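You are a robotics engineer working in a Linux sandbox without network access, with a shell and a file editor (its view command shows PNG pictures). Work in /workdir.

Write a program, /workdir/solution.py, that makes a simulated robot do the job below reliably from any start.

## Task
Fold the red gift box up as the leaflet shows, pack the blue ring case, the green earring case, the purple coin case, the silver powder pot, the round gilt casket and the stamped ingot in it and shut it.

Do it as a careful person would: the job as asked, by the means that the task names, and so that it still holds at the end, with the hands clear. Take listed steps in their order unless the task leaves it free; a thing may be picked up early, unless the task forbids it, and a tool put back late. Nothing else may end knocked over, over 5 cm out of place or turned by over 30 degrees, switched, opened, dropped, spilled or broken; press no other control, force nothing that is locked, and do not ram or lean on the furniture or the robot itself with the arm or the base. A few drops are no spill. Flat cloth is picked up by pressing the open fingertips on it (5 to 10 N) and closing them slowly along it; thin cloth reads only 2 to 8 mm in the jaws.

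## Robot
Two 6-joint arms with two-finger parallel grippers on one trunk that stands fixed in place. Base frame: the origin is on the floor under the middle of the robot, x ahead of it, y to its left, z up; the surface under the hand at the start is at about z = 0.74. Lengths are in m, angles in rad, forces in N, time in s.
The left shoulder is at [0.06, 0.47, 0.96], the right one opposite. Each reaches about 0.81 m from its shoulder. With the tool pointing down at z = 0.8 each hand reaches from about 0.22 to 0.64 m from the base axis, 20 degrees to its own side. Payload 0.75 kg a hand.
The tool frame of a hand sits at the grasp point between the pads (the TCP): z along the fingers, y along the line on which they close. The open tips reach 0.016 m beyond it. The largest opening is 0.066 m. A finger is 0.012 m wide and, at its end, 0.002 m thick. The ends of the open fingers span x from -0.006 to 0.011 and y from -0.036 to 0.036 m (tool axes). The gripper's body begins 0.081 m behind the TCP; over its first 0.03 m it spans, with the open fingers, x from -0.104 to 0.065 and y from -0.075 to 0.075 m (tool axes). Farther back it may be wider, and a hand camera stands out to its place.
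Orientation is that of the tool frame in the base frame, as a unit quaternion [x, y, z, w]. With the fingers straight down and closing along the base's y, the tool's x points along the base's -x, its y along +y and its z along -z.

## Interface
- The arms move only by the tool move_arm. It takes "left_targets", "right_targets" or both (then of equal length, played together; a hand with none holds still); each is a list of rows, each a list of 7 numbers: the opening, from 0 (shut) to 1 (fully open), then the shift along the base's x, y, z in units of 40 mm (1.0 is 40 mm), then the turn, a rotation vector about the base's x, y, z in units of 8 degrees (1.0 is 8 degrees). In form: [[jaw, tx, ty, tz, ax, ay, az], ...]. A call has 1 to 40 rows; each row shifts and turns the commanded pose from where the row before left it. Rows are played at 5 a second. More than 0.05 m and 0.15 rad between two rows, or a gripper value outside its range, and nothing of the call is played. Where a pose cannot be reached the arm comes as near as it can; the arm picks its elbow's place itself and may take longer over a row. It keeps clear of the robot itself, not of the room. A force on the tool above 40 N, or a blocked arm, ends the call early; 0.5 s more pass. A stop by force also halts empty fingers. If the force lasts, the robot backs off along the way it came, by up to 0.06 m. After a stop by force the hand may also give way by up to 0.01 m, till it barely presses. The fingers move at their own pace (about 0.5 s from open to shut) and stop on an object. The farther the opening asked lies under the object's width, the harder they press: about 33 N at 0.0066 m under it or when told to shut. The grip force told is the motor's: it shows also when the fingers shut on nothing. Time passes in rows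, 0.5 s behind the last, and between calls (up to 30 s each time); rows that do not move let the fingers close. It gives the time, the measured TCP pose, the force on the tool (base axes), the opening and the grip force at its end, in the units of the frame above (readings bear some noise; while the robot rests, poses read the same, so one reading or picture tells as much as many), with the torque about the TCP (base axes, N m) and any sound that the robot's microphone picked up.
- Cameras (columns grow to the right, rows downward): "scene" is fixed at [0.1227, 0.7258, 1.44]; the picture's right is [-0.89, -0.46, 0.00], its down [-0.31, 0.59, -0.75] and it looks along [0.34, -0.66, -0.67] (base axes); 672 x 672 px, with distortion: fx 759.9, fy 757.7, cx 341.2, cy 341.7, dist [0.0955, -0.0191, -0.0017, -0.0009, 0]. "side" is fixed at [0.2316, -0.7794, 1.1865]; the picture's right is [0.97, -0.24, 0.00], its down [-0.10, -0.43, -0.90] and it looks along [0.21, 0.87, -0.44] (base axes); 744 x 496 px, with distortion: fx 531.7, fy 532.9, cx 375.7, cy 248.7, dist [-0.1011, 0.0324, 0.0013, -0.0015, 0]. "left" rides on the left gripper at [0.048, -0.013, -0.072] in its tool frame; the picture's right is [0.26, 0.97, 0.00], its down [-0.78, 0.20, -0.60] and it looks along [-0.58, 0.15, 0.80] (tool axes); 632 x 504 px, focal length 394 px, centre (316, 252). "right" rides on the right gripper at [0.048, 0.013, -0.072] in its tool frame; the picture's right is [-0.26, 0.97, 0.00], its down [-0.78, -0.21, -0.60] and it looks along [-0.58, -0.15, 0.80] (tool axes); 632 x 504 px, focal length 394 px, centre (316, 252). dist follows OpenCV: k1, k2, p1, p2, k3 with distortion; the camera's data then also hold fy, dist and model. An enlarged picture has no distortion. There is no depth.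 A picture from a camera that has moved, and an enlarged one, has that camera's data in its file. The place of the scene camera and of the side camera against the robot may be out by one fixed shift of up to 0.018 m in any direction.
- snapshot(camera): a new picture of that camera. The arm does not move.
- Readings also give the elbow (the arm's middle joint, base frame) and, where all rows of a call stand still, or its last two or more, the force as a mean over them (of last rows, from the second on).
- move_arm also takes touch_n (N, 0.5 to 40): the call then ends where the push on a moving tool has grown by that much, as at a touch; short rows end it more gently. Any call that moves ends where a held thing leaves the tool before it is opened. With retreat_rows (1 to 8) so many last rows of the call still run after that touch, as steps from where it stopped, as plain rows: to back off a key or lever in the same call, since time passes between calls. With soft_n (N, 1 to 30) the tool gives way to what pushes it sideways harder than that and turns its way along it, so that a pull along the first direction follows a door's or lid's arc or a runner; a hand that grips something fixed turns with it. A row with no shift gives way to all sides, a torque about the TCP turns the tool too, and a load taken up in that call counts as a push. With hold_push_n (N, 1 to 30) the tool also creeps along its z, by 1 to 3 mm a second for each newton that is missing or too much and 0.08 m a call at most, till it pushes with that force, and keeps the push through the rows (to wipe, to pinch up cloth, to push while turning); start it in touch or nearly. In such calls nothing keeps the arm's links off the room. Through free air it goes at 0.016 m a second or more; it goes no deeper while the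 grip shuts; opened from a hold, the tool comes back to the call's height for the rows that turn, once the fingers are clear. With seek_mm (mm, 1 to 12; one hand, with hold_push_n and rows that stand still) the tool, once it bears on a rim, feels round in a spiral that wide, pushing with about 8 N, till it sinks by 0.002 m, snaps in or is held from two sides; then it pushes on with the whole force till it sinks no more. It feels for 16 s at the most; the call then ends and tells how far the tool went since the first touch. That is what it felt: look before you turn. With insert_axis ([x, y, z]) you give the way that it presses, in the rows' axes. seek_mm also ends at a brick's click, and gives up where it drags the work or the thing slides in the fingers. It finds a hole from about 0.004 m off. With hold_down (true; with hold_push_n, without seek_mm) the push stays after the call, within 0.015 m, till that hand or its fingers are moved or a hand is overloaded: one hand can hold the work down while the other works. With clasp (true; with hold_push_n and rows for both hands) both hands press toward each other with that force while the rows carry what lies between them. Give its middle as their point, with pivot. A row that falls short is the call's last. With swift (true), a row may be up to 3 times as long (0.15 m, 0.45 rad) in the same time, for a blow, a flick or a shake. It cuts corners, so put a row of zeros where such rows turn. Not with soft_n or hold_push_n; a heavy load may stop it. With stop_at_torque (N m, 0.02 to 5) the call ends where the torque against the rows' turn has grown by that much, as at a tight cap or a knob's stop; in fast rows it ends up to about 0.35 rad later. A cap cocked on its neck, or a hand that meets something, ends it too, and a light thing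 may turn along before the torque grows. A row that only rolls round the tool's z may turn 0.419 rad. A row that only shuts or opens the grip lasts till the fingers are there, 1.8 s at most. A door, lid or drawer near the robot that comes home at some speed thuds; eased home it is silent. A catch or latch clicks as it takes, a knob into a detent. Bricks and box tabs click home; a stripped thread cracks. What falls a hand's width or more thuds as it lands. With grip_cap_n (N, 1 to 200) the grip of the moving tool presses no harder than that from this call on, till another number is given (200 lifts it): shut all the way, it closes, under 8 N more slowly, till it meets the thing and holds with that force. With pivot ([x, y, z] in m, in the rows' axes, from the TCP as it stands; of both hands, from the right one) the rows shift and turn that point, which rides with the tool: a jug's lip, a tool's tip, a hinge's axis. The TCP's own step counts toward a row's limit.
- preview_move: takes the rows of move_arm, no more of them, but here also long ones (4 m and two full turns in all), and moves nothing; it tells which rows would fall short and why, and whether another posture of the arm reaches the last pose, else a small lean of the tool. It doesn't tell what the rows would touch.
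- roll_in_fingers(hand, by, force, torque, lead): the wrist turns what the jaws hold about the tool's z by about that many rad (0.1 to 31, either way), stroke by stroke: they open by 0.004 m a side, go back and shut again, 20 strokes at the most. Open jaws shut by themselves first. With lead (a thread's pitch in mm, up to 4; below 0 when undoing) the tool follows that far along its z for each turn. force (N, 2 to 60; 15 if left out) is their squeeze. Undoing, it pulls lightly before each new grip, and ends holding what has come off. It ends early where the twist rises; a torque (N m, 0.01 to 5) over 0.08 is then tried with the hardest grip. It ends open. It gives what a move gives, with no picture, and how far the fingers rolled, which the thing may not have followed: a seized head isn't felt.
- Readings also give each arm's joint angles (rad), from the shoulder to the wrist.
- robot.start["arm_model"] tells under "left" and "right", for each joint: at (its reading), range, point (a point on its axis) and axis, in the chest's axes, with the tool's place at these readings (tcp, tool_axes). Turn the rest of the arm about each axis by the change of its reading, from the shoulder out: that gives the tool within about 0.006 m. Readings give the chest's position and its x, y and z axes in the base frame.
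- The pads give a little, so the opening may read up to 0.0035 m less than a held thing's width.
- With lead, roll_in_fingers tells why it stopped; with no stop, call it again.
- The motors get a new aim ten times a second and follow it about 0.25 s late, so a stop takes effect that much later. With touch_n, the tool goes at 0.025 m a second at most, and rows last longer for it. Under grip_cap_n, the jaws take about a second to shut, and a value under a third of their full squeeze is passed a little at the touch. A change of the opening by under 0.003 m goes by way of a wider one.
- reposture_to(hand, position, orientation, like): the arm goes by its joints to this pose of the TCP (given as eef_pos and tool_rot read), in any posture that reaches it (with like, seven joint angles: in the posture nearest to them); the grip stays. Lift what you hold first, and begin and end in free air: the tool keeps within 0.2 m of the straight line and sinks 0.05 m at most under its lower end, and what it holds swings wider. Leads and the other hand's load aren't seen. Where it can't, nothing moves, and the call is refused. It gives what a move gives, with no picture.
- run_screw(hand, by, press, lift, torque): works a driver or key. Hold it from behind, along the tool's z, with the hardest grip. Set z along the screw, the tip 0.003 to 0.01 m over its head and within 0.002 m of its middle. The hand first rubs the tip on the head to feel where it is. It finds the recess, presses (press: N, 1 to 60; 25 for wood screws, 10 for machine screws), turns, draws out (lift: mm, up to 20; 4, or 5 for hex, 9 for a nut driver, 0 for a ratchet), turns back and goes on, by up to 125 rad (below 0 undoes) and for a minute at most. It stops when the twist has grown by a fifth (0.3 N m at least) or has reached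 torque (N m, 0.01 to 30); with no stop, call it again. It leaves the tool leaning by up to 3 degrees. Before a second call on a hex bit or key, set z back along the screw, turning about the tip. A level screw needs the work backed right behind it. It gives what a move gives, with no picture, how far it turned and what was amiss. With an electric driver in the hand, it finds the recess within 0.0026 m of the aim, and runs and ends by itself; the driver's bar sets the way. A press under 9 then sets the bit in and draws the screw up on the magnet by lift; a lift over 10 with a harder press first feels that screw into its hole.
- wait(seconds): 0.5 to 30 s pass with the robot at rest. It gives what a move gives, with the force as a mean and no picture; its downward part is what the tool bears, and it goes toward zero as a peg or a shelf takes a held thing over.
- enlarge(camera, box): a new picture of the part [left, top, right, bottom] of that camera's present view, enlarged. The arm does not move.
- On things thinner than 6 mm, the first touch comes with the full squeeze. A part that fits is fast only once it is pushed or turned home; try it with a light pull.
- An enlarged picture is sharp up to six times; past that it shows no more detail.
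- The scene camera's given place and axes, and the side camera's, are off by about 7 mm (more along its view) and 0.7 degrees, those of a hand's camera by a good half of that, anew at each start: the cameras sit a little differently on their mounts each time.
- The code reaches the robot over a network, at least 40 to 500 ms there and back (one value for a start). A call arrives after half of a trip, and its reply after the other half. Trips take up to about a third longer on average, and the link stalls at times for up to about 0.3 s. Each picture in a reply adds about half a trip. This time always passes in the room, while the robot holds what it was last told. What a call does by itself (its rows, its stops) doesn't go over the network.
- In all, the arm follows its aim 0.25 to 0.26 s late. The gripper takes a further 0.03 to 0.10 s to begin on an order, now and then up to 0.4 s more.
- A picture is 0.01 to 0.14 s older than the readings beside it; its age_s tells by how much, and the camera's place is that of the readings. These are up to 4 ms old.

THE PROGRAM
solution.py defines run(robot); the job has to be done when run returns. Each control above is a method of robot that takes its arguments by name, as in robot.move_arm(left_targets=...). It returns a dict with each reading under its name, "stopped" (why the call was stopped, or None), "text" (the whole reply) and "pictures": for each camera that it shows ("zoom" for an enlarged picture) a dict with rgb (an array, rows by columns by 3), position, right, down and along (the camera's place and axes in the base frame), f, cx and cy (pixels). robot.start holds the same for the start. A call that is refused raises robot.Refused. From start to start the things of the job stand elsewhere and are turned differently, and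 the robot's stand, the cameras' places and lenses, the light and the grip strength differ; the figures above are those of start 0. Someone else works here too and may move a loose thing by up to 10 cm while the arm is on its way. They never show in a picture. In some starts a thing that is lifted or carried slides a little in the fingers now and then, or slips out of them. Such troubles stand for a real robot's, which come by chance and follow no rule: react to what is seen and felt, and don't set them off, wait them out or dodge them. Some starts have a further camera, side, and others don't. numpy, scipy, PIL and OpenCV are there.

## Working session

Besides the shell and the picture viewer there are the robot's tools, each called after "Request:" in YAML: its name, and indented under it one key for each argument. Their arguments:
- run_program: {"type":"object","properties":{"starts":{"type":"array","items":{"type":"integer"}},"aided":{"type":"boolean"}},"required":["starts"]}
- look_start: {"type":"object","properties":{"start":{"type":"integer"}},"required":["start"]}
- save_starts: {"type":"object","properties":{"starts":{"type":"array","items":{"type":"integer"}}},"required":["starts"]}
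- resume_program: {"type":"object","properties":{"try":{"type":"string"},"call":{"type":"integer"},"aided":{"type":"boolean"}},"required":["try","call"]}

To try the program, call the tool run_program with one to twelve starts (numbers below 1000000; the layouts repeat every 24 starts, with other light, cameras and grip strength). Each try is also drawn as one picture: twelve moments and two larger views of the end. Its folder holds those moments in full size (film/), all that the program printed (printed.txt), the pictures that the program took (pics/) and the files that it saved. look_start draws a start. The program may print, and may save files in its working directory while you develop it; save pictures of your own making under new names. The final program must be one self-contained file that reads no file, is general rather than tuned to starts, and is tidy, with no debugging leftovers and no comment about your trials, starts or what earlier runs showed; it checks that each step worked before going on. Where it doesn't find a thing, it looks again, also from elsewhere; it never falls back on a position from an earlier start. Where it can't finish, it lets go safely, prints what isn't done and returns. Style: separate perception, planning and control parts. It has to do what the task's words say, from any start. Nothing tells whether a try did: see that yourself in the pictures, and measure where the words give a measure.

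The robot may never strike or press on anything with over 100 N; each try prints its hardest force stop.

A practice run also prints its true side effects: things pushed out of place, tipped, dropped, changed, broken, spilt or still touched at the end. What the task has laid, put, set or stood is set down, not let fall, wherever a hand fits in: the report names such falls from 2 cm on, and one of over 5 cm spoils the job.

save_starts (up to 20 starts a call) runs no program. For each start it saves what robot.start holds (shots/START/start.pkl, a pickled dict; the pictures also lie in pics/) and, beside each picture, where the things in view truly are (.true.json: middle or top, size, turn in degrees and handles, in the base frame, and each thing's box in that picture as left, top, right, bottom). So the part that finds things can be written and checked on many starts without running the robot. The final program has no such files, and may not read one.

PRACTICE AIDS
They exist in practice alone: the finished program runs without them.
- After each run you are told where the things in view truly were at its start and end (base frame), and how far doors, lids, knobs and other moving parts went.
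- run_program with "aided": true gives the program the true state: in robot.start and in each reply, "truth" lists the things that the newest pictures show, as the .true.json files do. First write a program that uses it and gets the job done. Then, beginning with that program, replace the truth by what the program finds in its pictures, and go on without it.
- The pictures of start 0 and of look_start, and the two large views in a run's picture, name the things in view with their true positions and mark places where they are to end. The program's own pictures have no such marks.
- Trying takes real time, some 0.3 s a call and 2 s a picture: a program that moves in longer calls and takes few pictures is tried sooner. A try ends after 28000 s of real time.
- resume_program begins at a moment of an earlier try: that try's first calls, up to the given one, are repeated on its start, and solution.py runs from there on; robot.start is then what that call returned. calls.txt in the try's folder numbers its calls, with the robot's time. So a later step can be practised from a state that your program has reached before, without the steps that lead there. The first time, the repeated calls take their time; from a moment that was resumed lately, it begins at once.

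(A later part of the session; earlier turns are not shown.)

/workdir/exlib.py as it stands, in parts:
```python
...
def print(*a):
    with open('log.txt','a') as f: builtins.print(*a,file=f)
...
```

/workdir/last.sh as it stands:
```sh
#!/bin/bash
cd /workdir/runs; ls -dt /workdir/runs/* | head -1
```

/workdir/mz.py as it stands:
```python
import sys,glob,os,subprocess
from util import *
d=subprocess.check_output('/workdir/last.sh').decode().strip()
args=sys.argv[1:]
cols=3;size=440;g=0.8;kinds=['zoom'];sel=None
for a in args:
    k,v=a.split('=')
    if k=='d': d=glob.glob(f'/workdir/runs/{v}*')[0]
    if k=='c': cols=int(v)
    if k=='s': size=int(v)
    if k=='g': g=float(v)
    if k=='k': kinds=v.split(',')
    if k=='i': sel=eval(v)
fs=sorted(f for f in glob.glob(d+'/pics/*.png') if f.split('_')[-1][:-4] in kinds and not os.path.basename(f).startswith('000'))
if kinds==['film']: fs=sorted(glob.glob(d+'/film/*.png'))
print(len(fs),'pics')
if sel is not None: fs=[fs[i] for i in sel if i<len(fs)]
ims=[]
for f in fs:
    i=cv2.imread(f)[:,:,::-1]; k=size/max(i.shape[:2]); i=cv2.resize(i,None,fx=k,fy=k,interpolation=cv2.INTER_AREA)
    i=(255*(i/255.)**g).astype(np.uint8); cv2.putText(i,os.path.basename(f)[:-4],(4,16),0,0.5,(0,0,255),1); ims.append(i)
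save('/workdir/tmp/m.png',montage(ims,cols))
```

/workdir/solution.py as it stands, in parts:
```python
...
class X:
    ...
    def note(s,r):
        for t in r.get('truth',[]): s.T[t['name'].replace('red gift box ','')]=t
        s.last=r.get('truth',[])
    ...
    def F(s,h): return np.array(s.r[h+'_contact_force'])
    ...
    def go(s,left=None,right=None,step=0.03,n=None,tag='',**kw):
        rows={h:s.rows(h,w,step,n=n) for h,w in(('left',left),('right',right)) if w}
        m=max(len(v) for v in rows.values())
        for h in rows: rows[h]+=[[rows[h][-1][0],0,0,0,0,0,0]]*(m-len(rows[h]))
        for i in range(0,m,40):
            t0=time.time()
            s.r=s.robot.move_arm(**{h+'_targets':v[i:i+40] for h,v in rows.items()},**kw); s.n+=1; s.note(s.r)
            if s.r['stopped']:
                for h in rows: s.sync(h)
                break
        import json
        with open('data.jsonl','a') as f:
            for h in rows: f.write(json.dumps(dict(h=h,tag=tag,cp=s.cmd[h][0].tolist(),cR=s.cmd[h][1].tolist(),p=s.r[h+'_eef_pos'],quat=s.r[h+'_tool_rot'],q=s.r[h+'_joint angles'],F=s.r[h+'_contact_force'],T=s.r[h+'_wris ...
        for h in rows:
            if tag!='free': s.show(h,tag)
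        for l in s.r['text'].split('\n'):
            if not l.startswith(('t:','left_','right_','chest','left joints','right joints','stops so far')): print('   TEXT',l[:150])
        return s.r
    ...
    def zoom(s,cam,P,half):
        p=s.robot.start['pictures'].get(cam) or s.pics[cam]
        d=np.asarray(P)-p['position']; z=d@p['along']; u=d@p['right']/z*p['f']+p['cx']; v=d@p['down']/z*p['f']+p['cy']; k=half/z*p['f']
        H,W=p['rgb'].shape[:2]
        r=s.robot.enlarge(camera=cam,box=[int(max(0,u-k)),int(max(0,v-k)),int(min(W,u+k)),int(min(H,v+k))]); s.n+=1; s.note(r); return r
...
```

Request:
run_program:
  starts: [1,4]
  aided: true

```text
start 1: the program ran to its end; ended at 96 s after 62 calls; force stops 0; side effects: gift box back is still touched; gift box lid is still touched; picture: runs/007_start1/film.png
truly, at the start (base frame, m): red gift box middle [0.475, 0.004, 0.741], turned -6.0 degrees; blue ring case middle [0.583, 0.388, 0.75], turned -68.0 degrees; red gift box inside top [0.475, 0.006, 0.743], turned -6.0 degrees; green earring case middle [0.32, 0.223, 0.749], turned 86.0 degrees; purple coin case middle [0.568, -0.333, 0.748], turned 163.0 degrees; silver powder pot middle [0.431, 0.338, 0.75], turned -172.0 degrees; round gilt casket middle [0.379, -0.24, 0.75], turned 47.0 degrees; stamped ingot middle [0.368, -0.331, 0.748], turned 59.0 degrees; red gift box inner wall middle [0.46, -0.141, 0.741], turned to -0.0 degrees (shut 90.0, open 0.0); red gift box left front ear middle [0.346, -0.078, 0.741], turned to -0.0 degrees (shut 90.0, open 0.0); red gift box wall top middle [0.463, -0.115, 0.741], turned to -0.0 degrees (shut 90.0, open 0.0); red gift box front wall middle [0.465, -0.088, 0.741], turned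 to -0.0 degrees (shut 90.0, open 0.0); red gift box left back ear middle [0.365, 0.108, 0.741], turned to 0.0 degrees (shut 90.0, open 0.0); red gift box left lid wing middle [0.384, 0.197, 0.741], turned to 0.0 degrees (shut 90.0, open 0.0); red gift box left side middle [0.355, 0.016, 0.741], turned to 0.0 degrees (shut 90.0, open 0.0); red gift box back wall middle [0.484, 0.097, 0.741], turned to -0.0 degrees (shut 90.0, open 0.0)
truly, at the end (base frame, m): red gift box middle [0.479, 0.001, 0.742], turned -6.0 degrees; blue ring case middle [0.583, 0.388, 0.75], turned -68.0 degrees; red gift box inside top [0.479, 0.003, 0.743], turned -6.0 degrees; green earring case middle [0.32, 0.223, 0.749], turned 86.0 degrees; purple coin case middle [0.568, -0.333, 0.748], turned 163.0 degrees; silver powder pot middle [0.431, 0.338, 0.75], turned -172.0 degrees; round gilt casket middle [0.379, -0.24, 0.75], turned 47.0 degrees; stamped ingot middle [0.368, -0.331, 0.748], turned 59.0 degrees; red gift box back wall middle [0.488, 0.093, 0.741], turned to -0.0 degrees (shut 90.0, open 0.0); red gift box left back ear middle [0.369, 0.105, 0.742], turned to 0.0 degrees (shut 90.0, open 0.0); red gift box lid middle [0.497, 0.18, 0.741], turned to 0.1 degrees (shut 90.0, open 0.0); red gift box left lid wing middle [0.388, 0.194, 0.742], turned to 0.2 degrees (shut 90.0, open 0.0); red gift box inner wall middle [0.464, -0.144, 0.742], turned to -0.0 degrees (shut 90.0, open 0.0); red gift box wall top middle [0.467, -0.118, 0.742], turned to -0.0 degrees (shut 90.0, open 0.0); red gift box front wall middle [0.469, -0.091, 0.742], turned to -0.0 degrees (shut 90.0, open 0.0); red gift box left side middle [0.359, 0.013, 0.742], turned to 0.0 degrees (shut 90.0, open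 0.0)
truly, parts that move: red gift box inner wall turns from 90 (shut) to 0 (open) degrees: -0 at the start, -0 to -0 on the way, -0 at the end; red gift box left front ear turns from 90 (shut) to 0 (open) degrees: -0 at the start, -0 to -0 on the way, -0 at the end; red gift box wall top turns from 90 (shut) to 0 (open) degrees: -0 at the start, -0 to -0 on the way, -0 at the end; red gift box front wall turns from 90 (shut) to 0 (open) degrees: -0 at the start, -0 to -0 on the way, -0 at the end; red gift box left back ear turns from 90 (shut) to 0 (open) degrees: 0 at the start, 0 to 0 on the way, 0 at the end; red gift box left lid wing turns from 90 (shut) to 0 (open) degrees: 0 at the start, 0 to 0.2 on the way, 0.2 at the end; red gift box left side turns from 90 (shut) to 0 (open) degrees: 0 at the start, 0 to 0 on the way, 0 at the end; red gift box back wall turns from 90 (shut) to 0 (open) degrees: -0 at the start, -0 to -0 on the way, -0 at the end

start 4: the program ran to its end; ended at 109 s after 62 calls; force stops 1, the hardest at 40 N; side effects: gift box is still touched; picture: runs/007_start4/film.png
truly, at the start (base frame, m): red gift box middle [0.447, -0.114, 0.741], turned 13.0 degrees; blue ring case middle [0.497, 0.233, 0.75], turned -35.0 degrees; red gift box inside top [0.446, -0.113, 0.743], turned 13.0 degrees; green earring case middle [0.581, 0.237, 0.749], turned -33.0 degrees; purple coin case middle [0.474, -0.474, 0.748], turned 153.0 degrees; silver powder pot middle [0.379, 0.29, 0.75], turned -54.0 degrees; round gilt casket middle [0.482, -0.402, 0.75], turned -148.0 degrees; stamped ingot middle [0.305, -0.223, 0.748], turned 89.0 degrees; red gift box lid flap middle [0.388, 0.142, 0.741], turned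 to 0.0 degrees (shut 90.0, open 0.0); red gift box left lid wing middle [0.299, 0.039, 0.741], turned to 0.0 degrees (shut 90.0, open 0.0); red gift box lid middle [0.406, 0.061, 0.741], turned to -0.0 degrees (shut 90.0, open 0.0); red gift box inner wall middle [0.48, -0.257, 0.741], turned to -0.0 degrees (shut 90.0, open 0.0); red gift box wall top middle [0.474, -0.231, 0.741], turned to -0.0 degrees (shut 90.0, open 0.0); red gift box back wall middle [0.426, -0.024, 0.741], turned to -0.0 degrees (shut 90.0, open 0.0); red gift box left front ear middle [0.351, -0.234, 0.741], turned to -0.0 degrees (shut 90.0, open 0.0); red gift box left back ear middle [0.309, -0.051, 0.741], turned to 0.0 degrees (shut 90.0, open 0.0)
truly, at the end (base frame, m): red gift box middle [0.45, -0.112, 0.741], turned 7.0 degrees; blue ring case middle [0.497, 0.233, 0.75], turned -35.0 degrees; red gift box inside top [0.45, -0.11, 0.743], turned 7.0 degrees; green earring case middle [0.581, 0.237, 0.749], turned -33.0 degrees; purple coin case middle [0.474, -0.474, 0.748], turned 153.0 degrees; silver powder pot middle [0.379, 0.29, 0.75], turned -54.0 degrees; round gilt casket middle [0.482, -0.402, 0.75], turned -148.0 degrees; stamped ingot middle [0.305, -0.223, 0.748], turned 90.0 degrees; red gift box back wall middle [0.438, -0.02, 0.741], turned to 0.0 degrees (shut 90.0, open 0.0); red gift box left front ear middle [0.343, -0.221, 0.742], turned to 1.2 degrees (shut 90.0, open 0.0); red gift box left back ear middle [0.319, -0.036, 0.742], turned to 0.1 degrees (shut 90.0, open 0.0); red gift box left side middle [0.331, -0.127, 0.742], turned to 0.1 degrees (shut 90.0, open 0.0); red gift box wall top middle [0.465, -0.231, 0.742], turned to -0.0 degrees (shut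 90.0, open 0.0); red gift box front wall middle [0.462, -0.204, 0.741], turned to -0.0 degrees (shut 90.0, open 0.0); red gift box inner wall middle [0.468, -0.257, 0.741], turned to 0.0 degrees (shut 90.0, open 0.0); red gift box lid middle [0.427, 0.067, 0.741], turned to -0.0 degrees (shut 90.0, open 0.0)
truly, parts that move: red gift box lid flap turns from 90 (shut) to 0 (open) degrees: 0 at the start, 0 to 0 on the way, 0 at the end; red gift box left lid wing turns from 90 (shut) to 0 (open) degrees: 0 at the start, 0 to 0 on the way, 0 at the end; red gift box lid turns from 90 (shut) to 0 (open) degrees: -0 at the start, -0 to -0 on the way, -0 at the end; red gift box inner wall turns from 90 (shut) to 0 (open) degrees: -0 at the start, -0 to -0 on the way, 0 at the end; red gift box wall top turns from 90 (shut) to 0 (open) degrees: -0 at the start, -0 to -0 on the way, -0 at the end; red gift box back wall turns from 90 (shut) to 0 (open) degrees: -0 at the start, -0 to 0.1 on the way, 0 at the end; red gift box left front ear turns from 90 (shut) to 0 (open) degrees: -0 at the start, -0 to 1.8 on the way, 1.2 at the end; red gift box left back ear turns from 90 (shut) to 0 (open) degrees: 0 at the start, 0 to 0.1 on the way, 0.1 at the end
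```

```bash
cd /workdir/runs; ls -ld --time-style=full-iso 00[78]*; cat 007*/log.txt; grep "{" 008*/log.txt; cd ..; python3 mz.py d=007 i=range\(1,13\) c=4 s=360
```

```text
drwxr-xr-x 4 agent agent 4096 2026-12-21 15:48:24.978251022 +0000 007_start1
drwxr-xr-x 4 agent agent 4096 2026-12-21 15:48:52.938252684 +0000 007_start4
#31  l p [0.4355 0.1198 0.8605] err [ 0.1 56.3  6.2] [-1.2  3.5  7.9] F [-7.5  6.1  2. ] o 0.0658
#31  r p [ 0.4565 -0.2478  0.9055] err [115.8 -93.7  34.2] [  49.7   69.7 -119. ] F [ 7.3  3.1 -3.9] o 0.0661
   TEXT right hand out of reach, approached as far as the arm can: row 4 (row 4: the arm can't take that pose from this posture; short by 0.006 m and 0.105 ra
#32  l p [0.4394 0.1177 0.7917] err [ 4.  54.2 12.4] [-1.6  2.9  8. ] F [ 1.2 -1.8  3.6] o 0.0658
#33  l p [0.4395 0.1171 0.7605] err [ 4.1 53.6 16.2] [-1.5  2.3  7.7] F [-9.2  7.9 14.3] o 0.0657
    {} [([0.477, 0.002, 0.741], -6.0, 0)]
#35  r p [ 0.4636 -0.2113  0.8338] err [111.4 -97.1  37.7] [  49.6   69.2 -118.3] F [-5.  -3.5  4.5] o 0.0661
[   3.  -176.1   86.7]
#36  r p [ 0.4649 -0.2104  0.8108] err [112.7 -96.2  37.7] [  49.4   68.3 -118.1] F [-4.7 -3.7  4.1] o 0.0661
[   4.1 -175.2   63.2]
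#37  r p [ 0.467  -0.1918  0.8128] err [112.7 -97.5  38.7] [  50.6   68.9 -118.1] F [-5.2 -3.8  2. ] o 0.0661
[   4.7 -156.3   65.8]
    {} [([0.478, 0.002, 0.742], -6.0, 0)]
#39  r p [ 0.4663 -0.1833  0.8148] err [111.  -99.   28.7] [  49.3   68.7 -119. ] F [-0.8 -1.5 -4.3] o 0.0661
[   3.  -148.    67.4]
    {} [([0.478, 0.002, 0.742], -6.0, 0)]
#41  r p [ 0.4673 -0.1752  0.8196] err [111.2 -98.8  25.5] [  49.    68.4 -119.1] F [-0.5  1.2 -6.5] o 0.0661
[   3.1 -139.9   72. ]
    {} [([0.478, 0.002, 0.742], -6.0, 0)]
#43  r p [ 0.4642 -0.2142  0.8331] err [112.9 -92.1  32. ] [  49.5   68.9 -118.4] F [ 5.8  5.4 -7.5] o 0.0661
[   3.9 -179.    85.8]
    {} [([0.478, 0.001, 0.742], -6.0, 0)]
#45  r p [ 0.4712 -0.1542  0.8383] err [113.1 -96.7  37.2] [  50.4   68.8 -118.2] F [-5.8 -4.2  2.8] o 0.0661
[   4.9 -118.5   91.2]
    {} [([0.478, 0.001, 0.742], -6.0, 0)]
#47  r p [ 0.4663 -0.1954  0.8362] err [112.9 -93.2  30.1] [  49.6   68.8 -118.5] F [ 6.9  5.3 -6.3] o 0.0661
[   4.1 -160.1   88.9]
    {} [([0.478, 0.001, 0.742], -6.0, 0)]
#49  r p [ 0.473  -0.1334  0.8432] err [112.8 -95.8  37.1] [  50.1   69.  -118. ] F [-5.4 -5.6  3.8] o 0.0661
[  4.3 -97.6  96.2]
    {} [([0.478, 0.001, 0.742], -6.0, 0)]
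#51  r p [ 0.4671 -0.1847  0.836 ] err [112.6 -92.4  29.9] [  49.5   68.8 -118.5] F [ 6.7  6.  -6.4] o 0.0661
[   3.7 -149.3   88.7]
    {} [([0.479, 0.001, 0.742], -6.0, 0)]
#53  r p [ 0.4748 -0.1127  0.838 ] err [112.5 -95.   36.9] [  50.1   69.  -118. ] F [-4.9 -6.9  3.4] o 0.0661
[  3.9 -76.9  91. ]
    {} [([0.479, 0.001, 0.742], -6.0, 0)]
#55  r p [ 0.4674 -0.1743  0.8357] err [111.9 -92.   29.6] [  49.5   68.6 -118.5] F [ 5.6  5.8 -6.3] o 0.0661
[   3.  -139.    88.3]
    {} [([0.479, 0.001, 0.742], -6.0, 0)]
#57  r p [ 0.4763 -0.0982  0.8202] err [112.4 -95.4  36.1] [  49.7   69.  -118.3] F [-4.2 -5.1  5.4] o 0.0661
[  3.9 -62.3  73.1]
    {} [([0.479, 0.001, 0.742], -6.0, 0)]
#59  r p [ 0.4693 -0.1736  0.8462] err [113.8 -91.3  30.1] [  49.2   68.9 -118.6] F [ 6.9  7.1 -5.8] o 0.0661
[   4.7 -138.1   98.9]
    {} [([0.479, 0.001, 0.742], -6.0, 0)]
    {} [([0.479, 0.001, 0.742], -6.0, 0)]
#31  l p [ 0.3871 -0.0645  0.8505] err [-4.6  4.2 -3.8] [-0.2  0.7 -0.4] F [-6.4 11.9  1.9] o 0.066
#31  r p [ 0.3708 -0.3082  0.875 ] err [-0.7 -1.   3.7] [-0.6  0.8  1.5] F [4.5 0.5 2.1] o 0.066
#32  l p [ 0.389  -0.0674  0.7808] err [-2.7  1.3  1.5] [-0.2  0.7 -0.7] F [-1.4  1.3  2.9] o 0.066
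#33  l p [ 0.3928 -0.0727  0.763 ] err [ 1.1 -4.  18.7] [-1.6 -0.7 -1.2] F [-7.7 12.4 19.2] o 0.066
    {} [([0.451, -0.121, 0.741], 13.0, 0)]
#35  r p [ 0.3663 -0.2738  0.7999] err [-4.5 -2.3  3.8] [-0.6  1.3  1.1] F [-4.8 -0.4  2.9] o 0.066
[-115.5 -143.4   23.9]
#36  r p [ 0.3655 -0.2736  0.7775] err [-5.3 -2.1  4.4] [-0.7  1.5  0.9] F [-7.  -2.4  7.2] o 0.0658
[-116.4 -143.1    1.5]
#37  r p [ 0.3663 -0.2629  0.7776] err [0. 0. 0.] [0. 0. 0.] F [-1.4 -0.2  1.3] o 0.0657
   TEXT stopped in row 6 (right hand): the force on the tool passed its limit at 40 N (the readings are from after the stop); the commanded pose is now the me
[-113.5 -132.9    1.6]
    {} [([0.451, -0.122, 0.741], 12.0, 0)]
#39  r p [ 0.365 -0.247  0.78 ] err [ 1.  -4.8 -6.1] [-0.4  1.  -0.6] F [ 7.3 -0.9 -7.2] o 0.0663
[-111.  -117.     3.9]
    {'left front ear': 1.8} [([0.45, -0.114, 0.741], 8.0, 0)]
#41  r p [ 0.3619 -0.2357  0.7889] err [-0.3 -1.3 -5.2] [-0.2  0.4 -0. ] F [ 8.1  1.9 -6.1] o 0.0662
[-110.9 -105.2   12.8]
    {'left front ear': 1.3} [([0.45, -0.112, 0.741], 7.0, 0)]
#43  r p [ 0.3727 -0.2787  0.7968] err [ 0.1  0.6 -4.3] [-0.2  0.5 -0.4] F [ 6.3  1.2 -7.3] o 0.0662
[-110.2 -149.6   20.8]
    {'left front ear': 1.3} [([0.45, -0.112, 0.741], 7.0, 0)]
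#45  r p [ 0.3546 -0.2176  0.795 ] err [-3.4 -1.7 -6.1] [-0.4  0.9  0.1] F [ 2.7 -0.6 -5.8] o 0.0662
[-114.2  -86.    19. ]
    {'left front ear': 1.3} [([0.45, -0.112, 0.741], 7.0, 0)]
#47  r p [ 0.3686 -0.2592  0.8019] err [ 0.5  0.6 -4.2] [-0.2  0.6 -0.3] F [ 5.3  1.9 -7.5] o 0.0662
[-109.8 -129.6   25.8]
    {'left front ear': 1.3} [([0.45, -0.112, 0.741], 7.0, 0)]
#49  r p [ 0.3495 -0.1989  0.8025] err [-4.  -2.5 -3.6] [-0.5  0.6  0.2] F [-1.7 -1.8 -1.5] o 0.0662
[-114.8  -66.7   26.5]
    {'left front ear': 1.3} [([0.45, -0.112, 0.741], 7.0, 0)]
#51  r p [ 0.3674 -0.2493  0.8026] err [ 1.6  0.7 -3.5] [-0.3  0.3 -0.3] F [ 4.3  2.2 -4.6] o 0.0662
[-108.6 -119.8   26.6]
    {'left front ear': 1.3} [([0.45, -0.112, 0.741], 7.0, 0)]
#53  r p [ 0.3473 -0.1791  0.8018] err [-1.7 -2.1  0.7] [-0.2  0.   0.1] F [-6.1 -4.   4.2] o 0.0662
[-112.1  -46.8   25.8]
    {'left front ear': 1.2} [([0.45, -0.112, 0.741], 7.0, 0)]
#55  r p [ 0.3647 -0.2386  0.8014] err [ 1.1  1.7 -4.7] [-0.3  0.4 -0.4] F [ 7.8  2.7 -7.9] o 0.0662
[-109.  -108.8   25.4]
    {'left front ear': 1.2} [([0.45, -0.112, 0.741], 7.0, 0)]
#57  r p [ 0.3432 -0.164   0.7851] err [-2.4 -1.7  1. ] [-0.3  0.2  0. ] F [-4.9 -3.9  4.5] o 0.0662
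[-112.9  -31.2    9.1]
    {'left front ear': 1.2} [([0.45, -0.112, 0.741], 7.0, 0)]
#59  r p [ 0.3638 -0.2391  0.8115] err [ 0.2  1.2 -4.6] [-0.3  0.4 -0.4] F [ 8.   3.  -7.1] o 0.0662
[-109.9 -109.    35.5]
    {'left front ear': 1.2} [([0.45, -0.112, 0.741], 7.0, 0)]
    {'left front ear': 1.2} [([0.45, -0.112, 0.741], 7.0, 0)]
14 picsgrep: 008*/log.txt: No such file or directory
```

View /workdir/tmp/m.png

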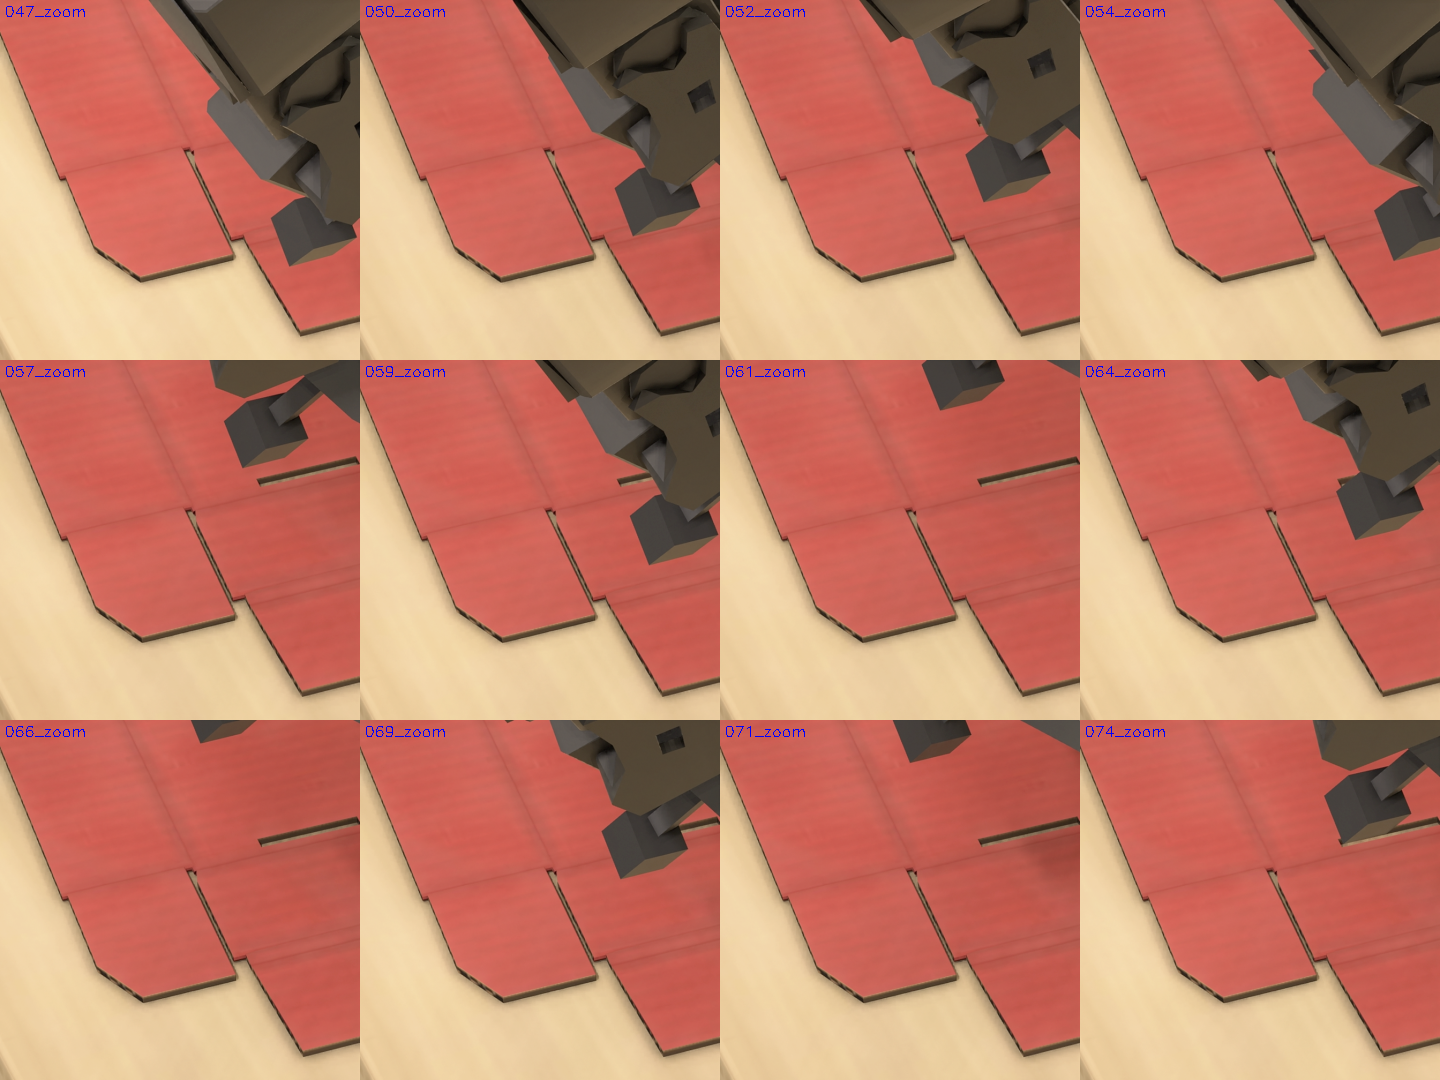

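```bash
cd /workdir
cat > fitarm.py <<'E'
import json,glob,numpy as np,pickle
from scipy.spatial.transform import Rotation as Rot
from scipy.optimize import least_squares
np.set_printoptions(precision=4,suppress=True,linewidth=200)
def rx(a):return Rot.from_rotvec([a,0,0]).as_matrix()
def ry(a):return Rot.from_rotvec([0,a,0]).as_matrix()
def rz(a):return Rot.from_rotvec([0,0,a]).as_matrix()
def fk(h,q,P):
    s=1 if h=='left' else -1
    L1,L2,L3,o1,o2,o3,o5,tx,sx,sz,o6=P
    R=rz(-s*(q[0]+o1)); p=np.array([sx,0.47*s,sz])
    R=R@ry(q[1]+o2); p=p+R@[0,0,L1]
    R=R@ry(q[2]+o3); p=p+R@[0,0,L2]
    R=R@rz(-s*q[3]*SG)@ry(q[4]+o5)@rz(-s*q[5]+o6); p=p+R@[tx,0,L3]
    return p,R
D=[json.loads(l) for f in glob.glob('runs/007*/data.jsonl') for l in open(f)]
for SG in (1,-1):
    def res(P):
        o=[]
        for d in D[::2]+D[1::6]:
            q=np.delete(d['q'],2); p,R=fk(d['h'],q,P)
            o+=list(p-d['p'])+list(0.1*Rot.from_matrix(R@Rot.from_quat(d['quat']).as_matrix().T).as_rotvec())
        return o
    r=least_squares(res,[.3058,.3,.2,0,.2,-.2,0,0,.06,.96,0]); print(SG,r.x,np.sqrt(np.mean(r.fun**2)))
E
python3 fitarm.py
```

```text
1 [ 0.306   0.3001  0.1999 -0.0001  0.1944 -0.195  -0.0001 -0.0002  0.0599  0.9597 -0.0003] 0.00022199342551237222
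-1 [ 0.3309  0.26   -0.0007 -0.0024  0.4726 -0.6182  0.1192 -0.0074  0.038   0.7588  0.3149] 0.05001706211572053
```

```bash
cd /workdir; cat > kin.py <<'E'
import numpy as np
from scipy.spatial.transform import Rotation as Rot
UPPER,FORE,HAND,KINK=0.3059,0.3001,0.1999,0.1948
Q_LOW=np.array([-3.054,-1.815,0.035,-3.054,-1.832,-3.054]); Q_HIGH=np.array([3.054,1.221,3.106,3.054,2.199,3.054])
def rot_y(a): c,s=np.cos(a),np.sin(a); return np.array([[c,0,s],[0,1,0],[-s,0,c]])
def rot_z(a): c,s=np.cos(a),np.sin(a); return np.array([[c,-s,0],[s,c,0],[0,0,1]])
def chain(h,q):
    s=1 if h=='left' else -1
    sh=np.array([0.06,0.47*s,0.9598]); R1=rot_z(-s*q[0]); R2=R1@rot_y(q[1]+KINK); el=sh+R2[:,2]*UPPER
    R3=R1@rot_y(q[1]+q[2]); wr=el+R3[:,2]*FORE; R4=R3@rot_z(-s*q[3]); R5=R4@rot_y(q[4]); R=R5@rot_z(-s*q[5])
    return wr+R[:,2]*HAND,R,np.array([sh,sh,el,wr,wr,wr]),np.array([[0,0,-s],R1[:,1],R1[:,1],-s*R3[:,2],R4[:,1],-s*R[:,2]])
def fk(h,q): return chain(h,q)[:2]
def ik(h,p,R):
    s=1 if h=='left' else -1
    w=p-R[:,2]*HAND-[0.06,0.47*s,0.9598]; d=np.linalg.norm(w)
    if d>UPPER+FORE-0.0005: return None
    q0=-s*np.arctan2(w[1],w[0]); a=np.arctan2(np.hypot(w[0],w[1]),w[2])
    b=np.arccos((UPPER**2+d*d-FORE**2)/(2*UPPER*d)); c=np.arccos((FORE**2+d*d-UPPER**2)/(2*FORE*d))
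    q1=a-b-KINK; q2=a+c-q1
    M=(rot_z(-s*q0)@rot_y(q1+q2)).T@R
    return np.array([q0,q1,q2,-s*np.arctan2(M[1,2],M[0,2]),np.arccos(np.clip(M[2,2],-1,1)),-s*np.arctan2(M[2,1],-M[2,0])])
def jac(h,q):
    p,R,P,A=chain(h,q); return np.vstack([np.cross(A,p-P).T,A.T])
E
cat > fitfr.py <<'E'
import json,glob,sys
from kin import *
np.set_printoptions(precision=3,suppress=True,linewidth=200)
for f in glob.glob('runs/007*/data.jsonl'):
  for h in('left','right'):
    D=[d for d in map(json.loads,open(f)) if d['h']==h and d['tag']=='free']
    Q=np.array([ik(h,np.array(d['p']),Rot.from_quat(d['quat']).as_matrix()) for d in D])
    C=np.array([(lambda q:q if q is not None else np.full(6,np.nan))(ik(h,np.array(d['cp']),np.array(d['cR']))) for d in D])
    E=(Q-C)[1:]; V=np.diff(Q,axis=0)
    T=np.array([jac(h,q).T@np.r_[d['F'],d['T']] for q,d in zip(Q,D)])[1:]
    ok=np.all(abs(E)<0.08,1)
    print(f,h,ok.sum())
    for j in range(6):
        m=ok&(abs(V[:,j])>0.008)
        A=np.c_[np.sign(V[m,j]),np.ones(m.sum())]; c=np.linalg.lstsq(A,E[m,j],rcond=None)[0]
        k=np.polyfit(E[ok,j],T[ok,j],1)
        print(' j',j,'n',m.sum(),'delta,bias mrad',c*1e3,'res',round(1e3*np.std(A@c-E[m,j]),1),'k',k,'res',round(np.std(np.polyval(k,E[ok,j])-T[ok,j]),3))
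E
python3 fitfr.py
```

```text
runs/007_start1/data.jsonl left 28
 j 0 n 20 delta,bias mrad [-3.597 -7.184] res 4.0 k [32.741  0.22 ] res 0.353
 j 1 n 24 delta,bias mrad [-11.488  -0.567] res 4.2 k [21.366  0.552] res 0.902
 j 2 n 25 delta,bias mrad [-10.12    8.272] res 9.3 k [141.13   -0.778] res 2.11
 j 3 n 26 delta,bias mrad [-6.88  22.857] res 14.0 k [ 1.29  -0.083] res 0.13
 j 4 n 26 delta,bias mrad [-6.291 12.278] res 15.7 k [-12.311   0.3  ] res 1.678
 j 5 n 25 delta,bias mrad [ -3.971 -20.436] res 14.2 k [-0.609 -0.031] res 0.058
runs/007_start1/data.jsonl right 29
 j 0 n 22 delta,bias mrad [-2.893 -7.344] res 3.8 k [34.293  0.149] res 0.369
 j 1 n 24 delta,bias mrad [-10.417   1.411] res 4.6 k [30.588  0.446] res 0.866
 j 2 n 27 delta,bias mrad [-11.885   4.294] res 6.3 k [140.585  -0.277] res 1.316
 j 3 n 28 delta,bias mrad [-1.467 24.24 ] res 18.9 k [-0.826 -0.029] res 0.119
 j 4 n 27 delta,bias mrad [-10.594  12.886] res 12.4 k [-42.661   0.75 ] res 1.085
 j 5 n 28 delta,bias mrad [ -0.359 -22.263] res 21.2 k [ 0.121 -0.009] res 0.048
runs/007_start4/data.jsonl left 29
 j 0 n 21 delta,bias mrad [-2.388 -8.442] res 3.6 k [27.956  0.211] res 0.374
 j 1 n 25 delta,bias mrad [-12.006   0.672] res 5.4 k [20.909  0.472] res 1.102
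 j 2 n 26 delta,bias mrad [-9.504  4.046] res 11.2 k [107.696  -0.057] res 2.585
 j 3 n 27 delta,bias mrad [-7.963 26.639] res 18.3 k [ 2.568 -0.105] res 0.153
 j 4 n 27 delta,bias mrad [-5.471 14.778] res 16.7 k [-0.093  0.134] res 1.764
 j 5 n 26 delta,bias mrad [ -2.193 -28.13 ] res 21.2 k [-1.545 -0.04 ] res 0.059
runs/007_start4/data.jsonl right 29
 j 0 n 24 delta,bias mrad [-2.085 -7.212] res 3.5 k [21.383  0.128] res 0.335
 j 1 n 24 delta,bias mrad [-9.732 -0.754] res 4.8 k [10.961  0.445] res 1.001
 j 2 n 27 delta,bias mrad [-12.776  11.879] res 6.3 k [166.853  -1.771] res 1.552
 j 3 n 28 delta,bias mrad [ 2.282 17.759] res 24.3 k [0.054 0.025] res 0.153
 j 4 n 26 delta,bias mrad [-9.595  4.528] res 9.7 k [-60.158   0.448] res 1.249
 j 5 n 29 delta,bias mrad [  3.006 -18.578] res 24.8 k [0.469 0.013] res 0.049
```

```bash
cd /workdir; cat > fitfr.py <<'E'
import json,glob,sys
from kin import *
from scipy.optimize import least_squares
np.set_printoptions(precision=1,suppress=True,linewidth=200)
for f in glob.glob('runs/007*/data.jsonl'):
  for h in('left','right'):
    D=[d for d in map(json.loads,open(f)) if d['h']==h and d['tag']=='free']
    Q=np.array([ik(h,np.array(d['p']),Rot.from_quat(d['quat']).as_matrix()) for d in D]); V=np.diff(Q,axis=0)
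    G=np.array([jac(h,q)[2] for q in Q])[1:]
    def res(P,raw=False):
        C=np.array([(lambda q:q if q is not None else np.full(6,9))(ik(h,np.array(d['cp'])+P[:3]/1e3,np.array(d['cR'])@Rot.from_rotvec(P[3:6]/1e3).as_matrix())) for d in D])
        E=(Q-C)[1:]*1e3
        r=np.clip(E+np.sign(V)*P[6:12]-P[12:18]*np.array([0,1,1,0,0,0]),-80,80)*(abs(V)>0.01)
        if raw: return E,r
        return r.ravel()
    r=least_squares(res,np.zeros(18),loss='soft_l1'); E,R=res(r.x,1)
    print(h,r.x[:6],'delta',r.x[6:12],'bias',r.x[13:15],'res',np.median(abs(R),0),R.std(0))
print(np.c_[E,V*1e3][:14])
E
python3 fitfr.py
```

```text
left [ -3.8   2.5   9.2  14.3 -11.   -0.4] delta [ 3.3 11.4  7.8  5.4  3.5  5.1] bias [29.5 -5.1] res [0.8 1.5 1.3 2.1 2.2 3. ] [1.9 2.5 2.  3.8 2.8 5.4]
right [  0.8   0.6   7.2 -12.4 -15.7  -0.4] delta [ 3.  12.   9.1  3.8  5.9  2.3] bias [13.7  9.4] res [0.8 1.3 1.3 2.8 2.6 4.4] [1.5 2.5 3.4 6.  4.2 6.6]
left [-2.4  1.5  8.3 16.4 -9.9  0.2] delta [ 3.1 12.1  8.9  3.3  2.2  2.8] bias [24.5 -2.7] res [0.6 1.2 2.  2.  2.5 1.8] [2.1 2.2 3.7 5.5 3.4 5.2]
right [  0.    0.2   6.6  -8.5 -17.5  -0.6] delta [ 2.1 10.5  9.8  3.3  4.6  3.2] bias [14.1 10.7] res [0.7 1.3 1.9 2.4 1.5 3.2] [1.8 2.8 2.7 9.3 3.3 9.2]
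[[  -6.6    3.7    1.4    4.6    0.4   -5.5    9.2   21.8   16.8  -13.6  -13.6   -8.3]
 [   1.6    5.5    0.4   -5.2    7.6    3.8  -17.7   27.1   13.3   16.5  -41.2  -13.4]
 [  -0.6   23.8    2.4   -4.5    0.3   -2.  -235.7 -231.8  453.1  712.8 -428.5   88.7]
 [   1.2   25.7   -1.1   -8.8    4.6    7.3  -28.2  -37.8   82.4  119.6  -47.  -109.2]
 [  -1.9   16.5   11.5    2.4   -0.2   -0.5   64.7   -1.1    3.2  -75.3  -19.4   83.2]
 [  -4.5   -1.    23.3    3.6   -6.1   -8.6   78.3  123.8 -431.  -698.8  262.6 1244.3]
 [   4.8    2.    22.6   -9.4   -5.7    8.    -0.8  118.9 -112.3   77.5   37.1  -75.1]
 [  -2.7    3.9   24.6   -2.2   -8.8    3.1    7.    73.   -79.7   18.9    7.3  -38.2]
 [  -7.1   27.8    5.2    0.9   -3.8   -3.6   82.6 -109.9   -2.3 -266.4  311.6 -324.9]
 [  -0.8    3.2   22.1    3.2   -2.     2.1  -27.    25.7  -10.9   -7.1   -2.6  -30.5]
 [   0.3    1.2   25.9   -2.6   -7.7   -2.5  -37.6   56.6  -99.7   21.9   64.8  -15.7]
 [  -2.8   18.8   -1.9  -24.     8.8   11.    66.1 -417.   967.1  784.4 -928.6 -311.3]
 [  -7.7   18.6   19.9   29.4   -2.9  -34.9   57.7   -3.5  -27.2 -155.3   -3.9  169.6]
 [   3.4    0.2   22.4    7.1  -12.6  -11.6  -28.2   29.2  -83.5   99.9   82.8 -104. ]]
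```

```bash
cd /workdir
mkdir -p src; cp kin.py src/kin.py; cat > src/ctl.py <<'E'
DEAD=np.array([3,11.5,9,4,4,3])*1e-3
STIFF=np.array([43,265,227,10,37,10.])
def unit(v): v=np.asarray(v,float); return v/np.linalg.norm(v)
def frame(z,y):
    z=unit(z); y=np.asarray(y,float); y=unit(y-z*(y@z)); return np.stack([np.cross(y,z),y,z],1)
def aim(az,pitch,roll=0):
    az,pitch,roll=np.radians([az,pitch,roll])
    z=np.array([np.cos(az)*np.cos(pitch),np.sin(az)*np.cos(pitch),-np.sin(pitch)])
    return frame(z,[-np.sin(az),np.cos(az),0])@rot_z(roll)
def rotvec(R): return Rot.from_matrix(R).as_rotvec()
def turn(v): return Rot.from_rotvec(v).as_matrix()
class Hand:
    def __init__(s,name):
        s.name=name; s.sense=np.zeros(6); s.bias=np.zeros(6); s.jaw=1.0; s.force=np.zeros(3)
    def read(s,r):
        s.p=np.array(r[s.name+'_eef_pos']); s.R=Rot.from_quat(r[s.name+'_tool_rot']).as_matrix()
        q=ik(s.name,s.p,s.R); s.q=np.delete(r[s.name+'_joint angles'],2) if q is None else q
        s.F=np.array(r[s.name+'_contact_force']); s.T=np.array(r[s.name+'_wrist_torque']); s.opening=r[s.name+'_opening']
    def line(s,p,R=None,jaw=None,speed=0.1,force=None,n=None,start=None):
        p0,R0=start or fk(s.name,s.goal); R=R0 if R is None else R; p=p0 if p is None else np.asarray(p)
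        rv=rotvec(R@R0.T); n=n or max(1,int(np.ceil(max(np.linalg.norm(p-p0)/(0.2*speed),np.linalg.norm(rv)/min(0.12,speed*1.2)))))
        out=[]
        for k in range(1,n+1):
            q=ik(s.name,p0+(p-p0)*k/n,turn(rv*k/n)@R0)
            if q is None or np.any(q<Q_LOW) or np.any(q>Q_HIGH): raise ValueError(f'unreachable {s.name} {p} {q}')
            out.append(q)
        return s.play(out,jaw,force)
    def swing(s,p,R,jaw=None):
        q=ik(s.name,np.asarray(p),R)
        if q is None or np.any(q<Q_LOW) or np.any(q>Q_HIGH): raise ValueError(f'unreachable {s.name} {p} {q}')
        n=1
        while True:
            qs=[s.goal+(q-s.goal)*k/n for k in range(n+1)]; P=[fk(s.name,a) for a in qs]
            if all(np.linalg.norm(a[0]-b[0])<0.034 and np.linalg.norm(rotvec(a[1]@b[1].T))<0.115 for a,b in zip(P,P[1:])): break
            n+=1
        return s.play(qs[1:],jaw)
    def play(s,qs,jaw=None,force=None):
        if jaw is not None: s.jaw=jaw
        f0=s.force; f1=f0 if force is None else np.asarray(force,float); rows=[]
        for k,q in enumerate(qs):
            d=q-s.goal; f=f0+(f1-f0)*(k+1)/len(qs)
            s.sense=np.clip(s.sense+d/0.0005,-1,1); s.goal=q
            p,R=fk(s.name,q+DEAD*s.sense-s.bias+jac(s.name,q)[:3].T@f/STIFF)
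            dp=p-s.cmd[0]; rv=rotvec(R@s.cmd[1].T); m=int(max(np.linalg.norm(dp)/0.049,np.linalg.norm(rv)/0.148))+1
            rows+=[[float(s.jaw),*(dp/m/0.04).tolist(),*(rv/m/np.radians(8)).tolist()]]*m; s.cmd=(p,R)
        s.force=f1
        return rows
class Arms:
    def __init__(s,robot):
        s.robot=robot; s.left=Hand('left'); s.right=Hand('right'); s.n=0; s.T={}; s.read(robot.start)
        for h in(s.left,s.right): h.goal=h.q; h.cmd=(h.p,h.R)
    def read(s,r):
        s.r=r; s.note(r)
        for h in(s.left,s.right): h.read(r)
    def repose(s,h,p,R):
        q=ik(h.name,np.asarray(p,float),R); q0=h.q
        s.read(s.robot.reposture_to(hand=h.name,position=list(map(float,p)),orientation=Rot.from_matrix(R).as_quat().tolist(),like=np.insert(q,2,0).tolist())); s.n+=1
        h.cmd=(np.asarray(p,float),R); h.goal=q; h.sense=np.sign(q-q0); s.report(h,'repose')
    def move(s,left=None,right=None,learn=False,tag='',**kw):
        rows={h:r for h,r in((s.left,left),(s.right,right)) if r}
        m=max(map(len,rows.values()))
        rows={h:r+[[r[-1][0],0,0,0,0,0,0]]*(m-len(r)) for h,r in rows.items()}
        for i in range(0,m,40):
            s.read(s.robot.move_arm(**{h.name+'_targets':r[i:i+40] for h,r in rows.items()},**kw)); s.n+=1
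            if s.r['stopped']:
                for h in rows: h.cmd=(h.p,h.R); h.goal=h.q; h.force=np.zeros(3)
                break
        for h in rows:
            s.report(h,tag)
            if learn and not s.r['stopped']: h.bias=h.bias+0.7*np.clip(h.q-h.goal,-0.03,0.03)
        return s.r
E
cat > src/dev.py <<'E'
import builtins,json,time
np.set_printoptions(precision=4,suppress=True,linewidth=200)
def print(*a):
    with open('log.txt','a') as f: builtins.print(*a,file=f)
def _note(s,r):
    for t in r.get('truth',[]): s.T[t['name'].replace('red gift box ','')]=t
    s.last=r.get('truth',[])
def _report(s,h,tag):
    p,R=fk(h.name,h.goal); qc=ik(h.name,*h.cmd)
    with open('data.jsonl','a') as f: f.write(json.dumps(dict(h=h.name,tag=tag,goal=h.goal.tolist(),qc=None if qc is None else qc.tolist(),q=h.q.tolist(),sense=h.sense.tolist(),F=h.F.tolist(),T=h.T.tolist(),t=s.r['t']))+'\n')
    if tag!='free': print(f"#{s.n} {tag} {h.name[0]} e",np.round((h.p-p)*1000,1),np.round(np.degrees(rotvec(h.R@R.T)),1),'F',h.F,'o',h.opening)
    for l in s.r['text'].split('\n'):
        if not l.startswith(('t:','left_','right_','chest','left joints','right joints','stops so far')): print('   TEXT',l[:170])
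def _zoom(s,cam,P,half):
    p=s.robot.start['pictures'][cam] if cam in s.robot.start['pictures'] else s.robot.snapshot(camera=cam)['pictures'][cam]
    d=np.asarray(P)-p['position']; z=d@p['along']; u=d@p['right']/z*p['f']+p['cx']; v=d@p['down']/z*p['f']+p['cy']; k=half/z*p['f']
    H,W=p['rgb'].shape[:2]
    r=s.robot.enlarge(camera=cam,box=[int(max(0,u-k)),int(max(0,v-k)),int(min(W,u+k)),int(min(H,v+k))]); s.n+=1; s.note(r); return r
def _angles(s):
    print('     ',{t['name'][13:]:t['now'] for t in s.last if 'now' in t and abs(t['now'])>0.5},[(t['centre'],t['yaw'],t['tilt']) for t in s.last if t['name']=='red gift box'])
def _box(s):
    b=s.T['red gift box']; c=np.array(b['centre']); c[2]=0.74; a=np.radians(b['yaw']); R=rot_z(a)
    return (lambda x,y,z:c+R@np.array([x,y,z])/1000),R,b['yaw']
Arms.note=_note;Arms.report=_report;Arms.zoom=_zoom;Arms.angles=_angles;Arms.box=_box
E
cat > e4.py <<'E'
def run(robot):
    A=Arms(robot); L,Rr=A.left,A.right
    rng=np.random.default_rng(int(L.p[0]*1e4))
    A.repose(L,[0.38,0.28,0.97],aim(-30,80)); A.repose(Rr,[0.38,-0.28,0.97],aim(30,80))
    for k in range(42):
        w={}
        for h,s in((L,1),(Rr,-1)):
            while True:
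                try:
                    if k%3==0:
                        p=np.array([0.43,0.24*s,0.87])+rng.uniform(-1,1,3)*[0.08,0.13,0.04]; R=aim(-45*s+rng.uniform(-25,25),rng.uniform(45,90),rng.uniform(-60,60))
                        q=ik(h.name,p,R)
                        if q is None or q[4]<0.4: continue
                        w[h.name]=h.swing(p,R)
                    else:
                        p,R=fk(h.name,h.goal); w[h.name]=h.line(p+rng.uniform(-1,1,3)*0.015,turn(rng.uniform(-1,1,3)*0.04)@R,speed=0.03)
                    break
                except ValueError: pass
        A.move(**w,tag='free')
E
cat src/kin.py src/ctl.py src/dev.py e4.py > solution.py
```

```text
(no output)
```

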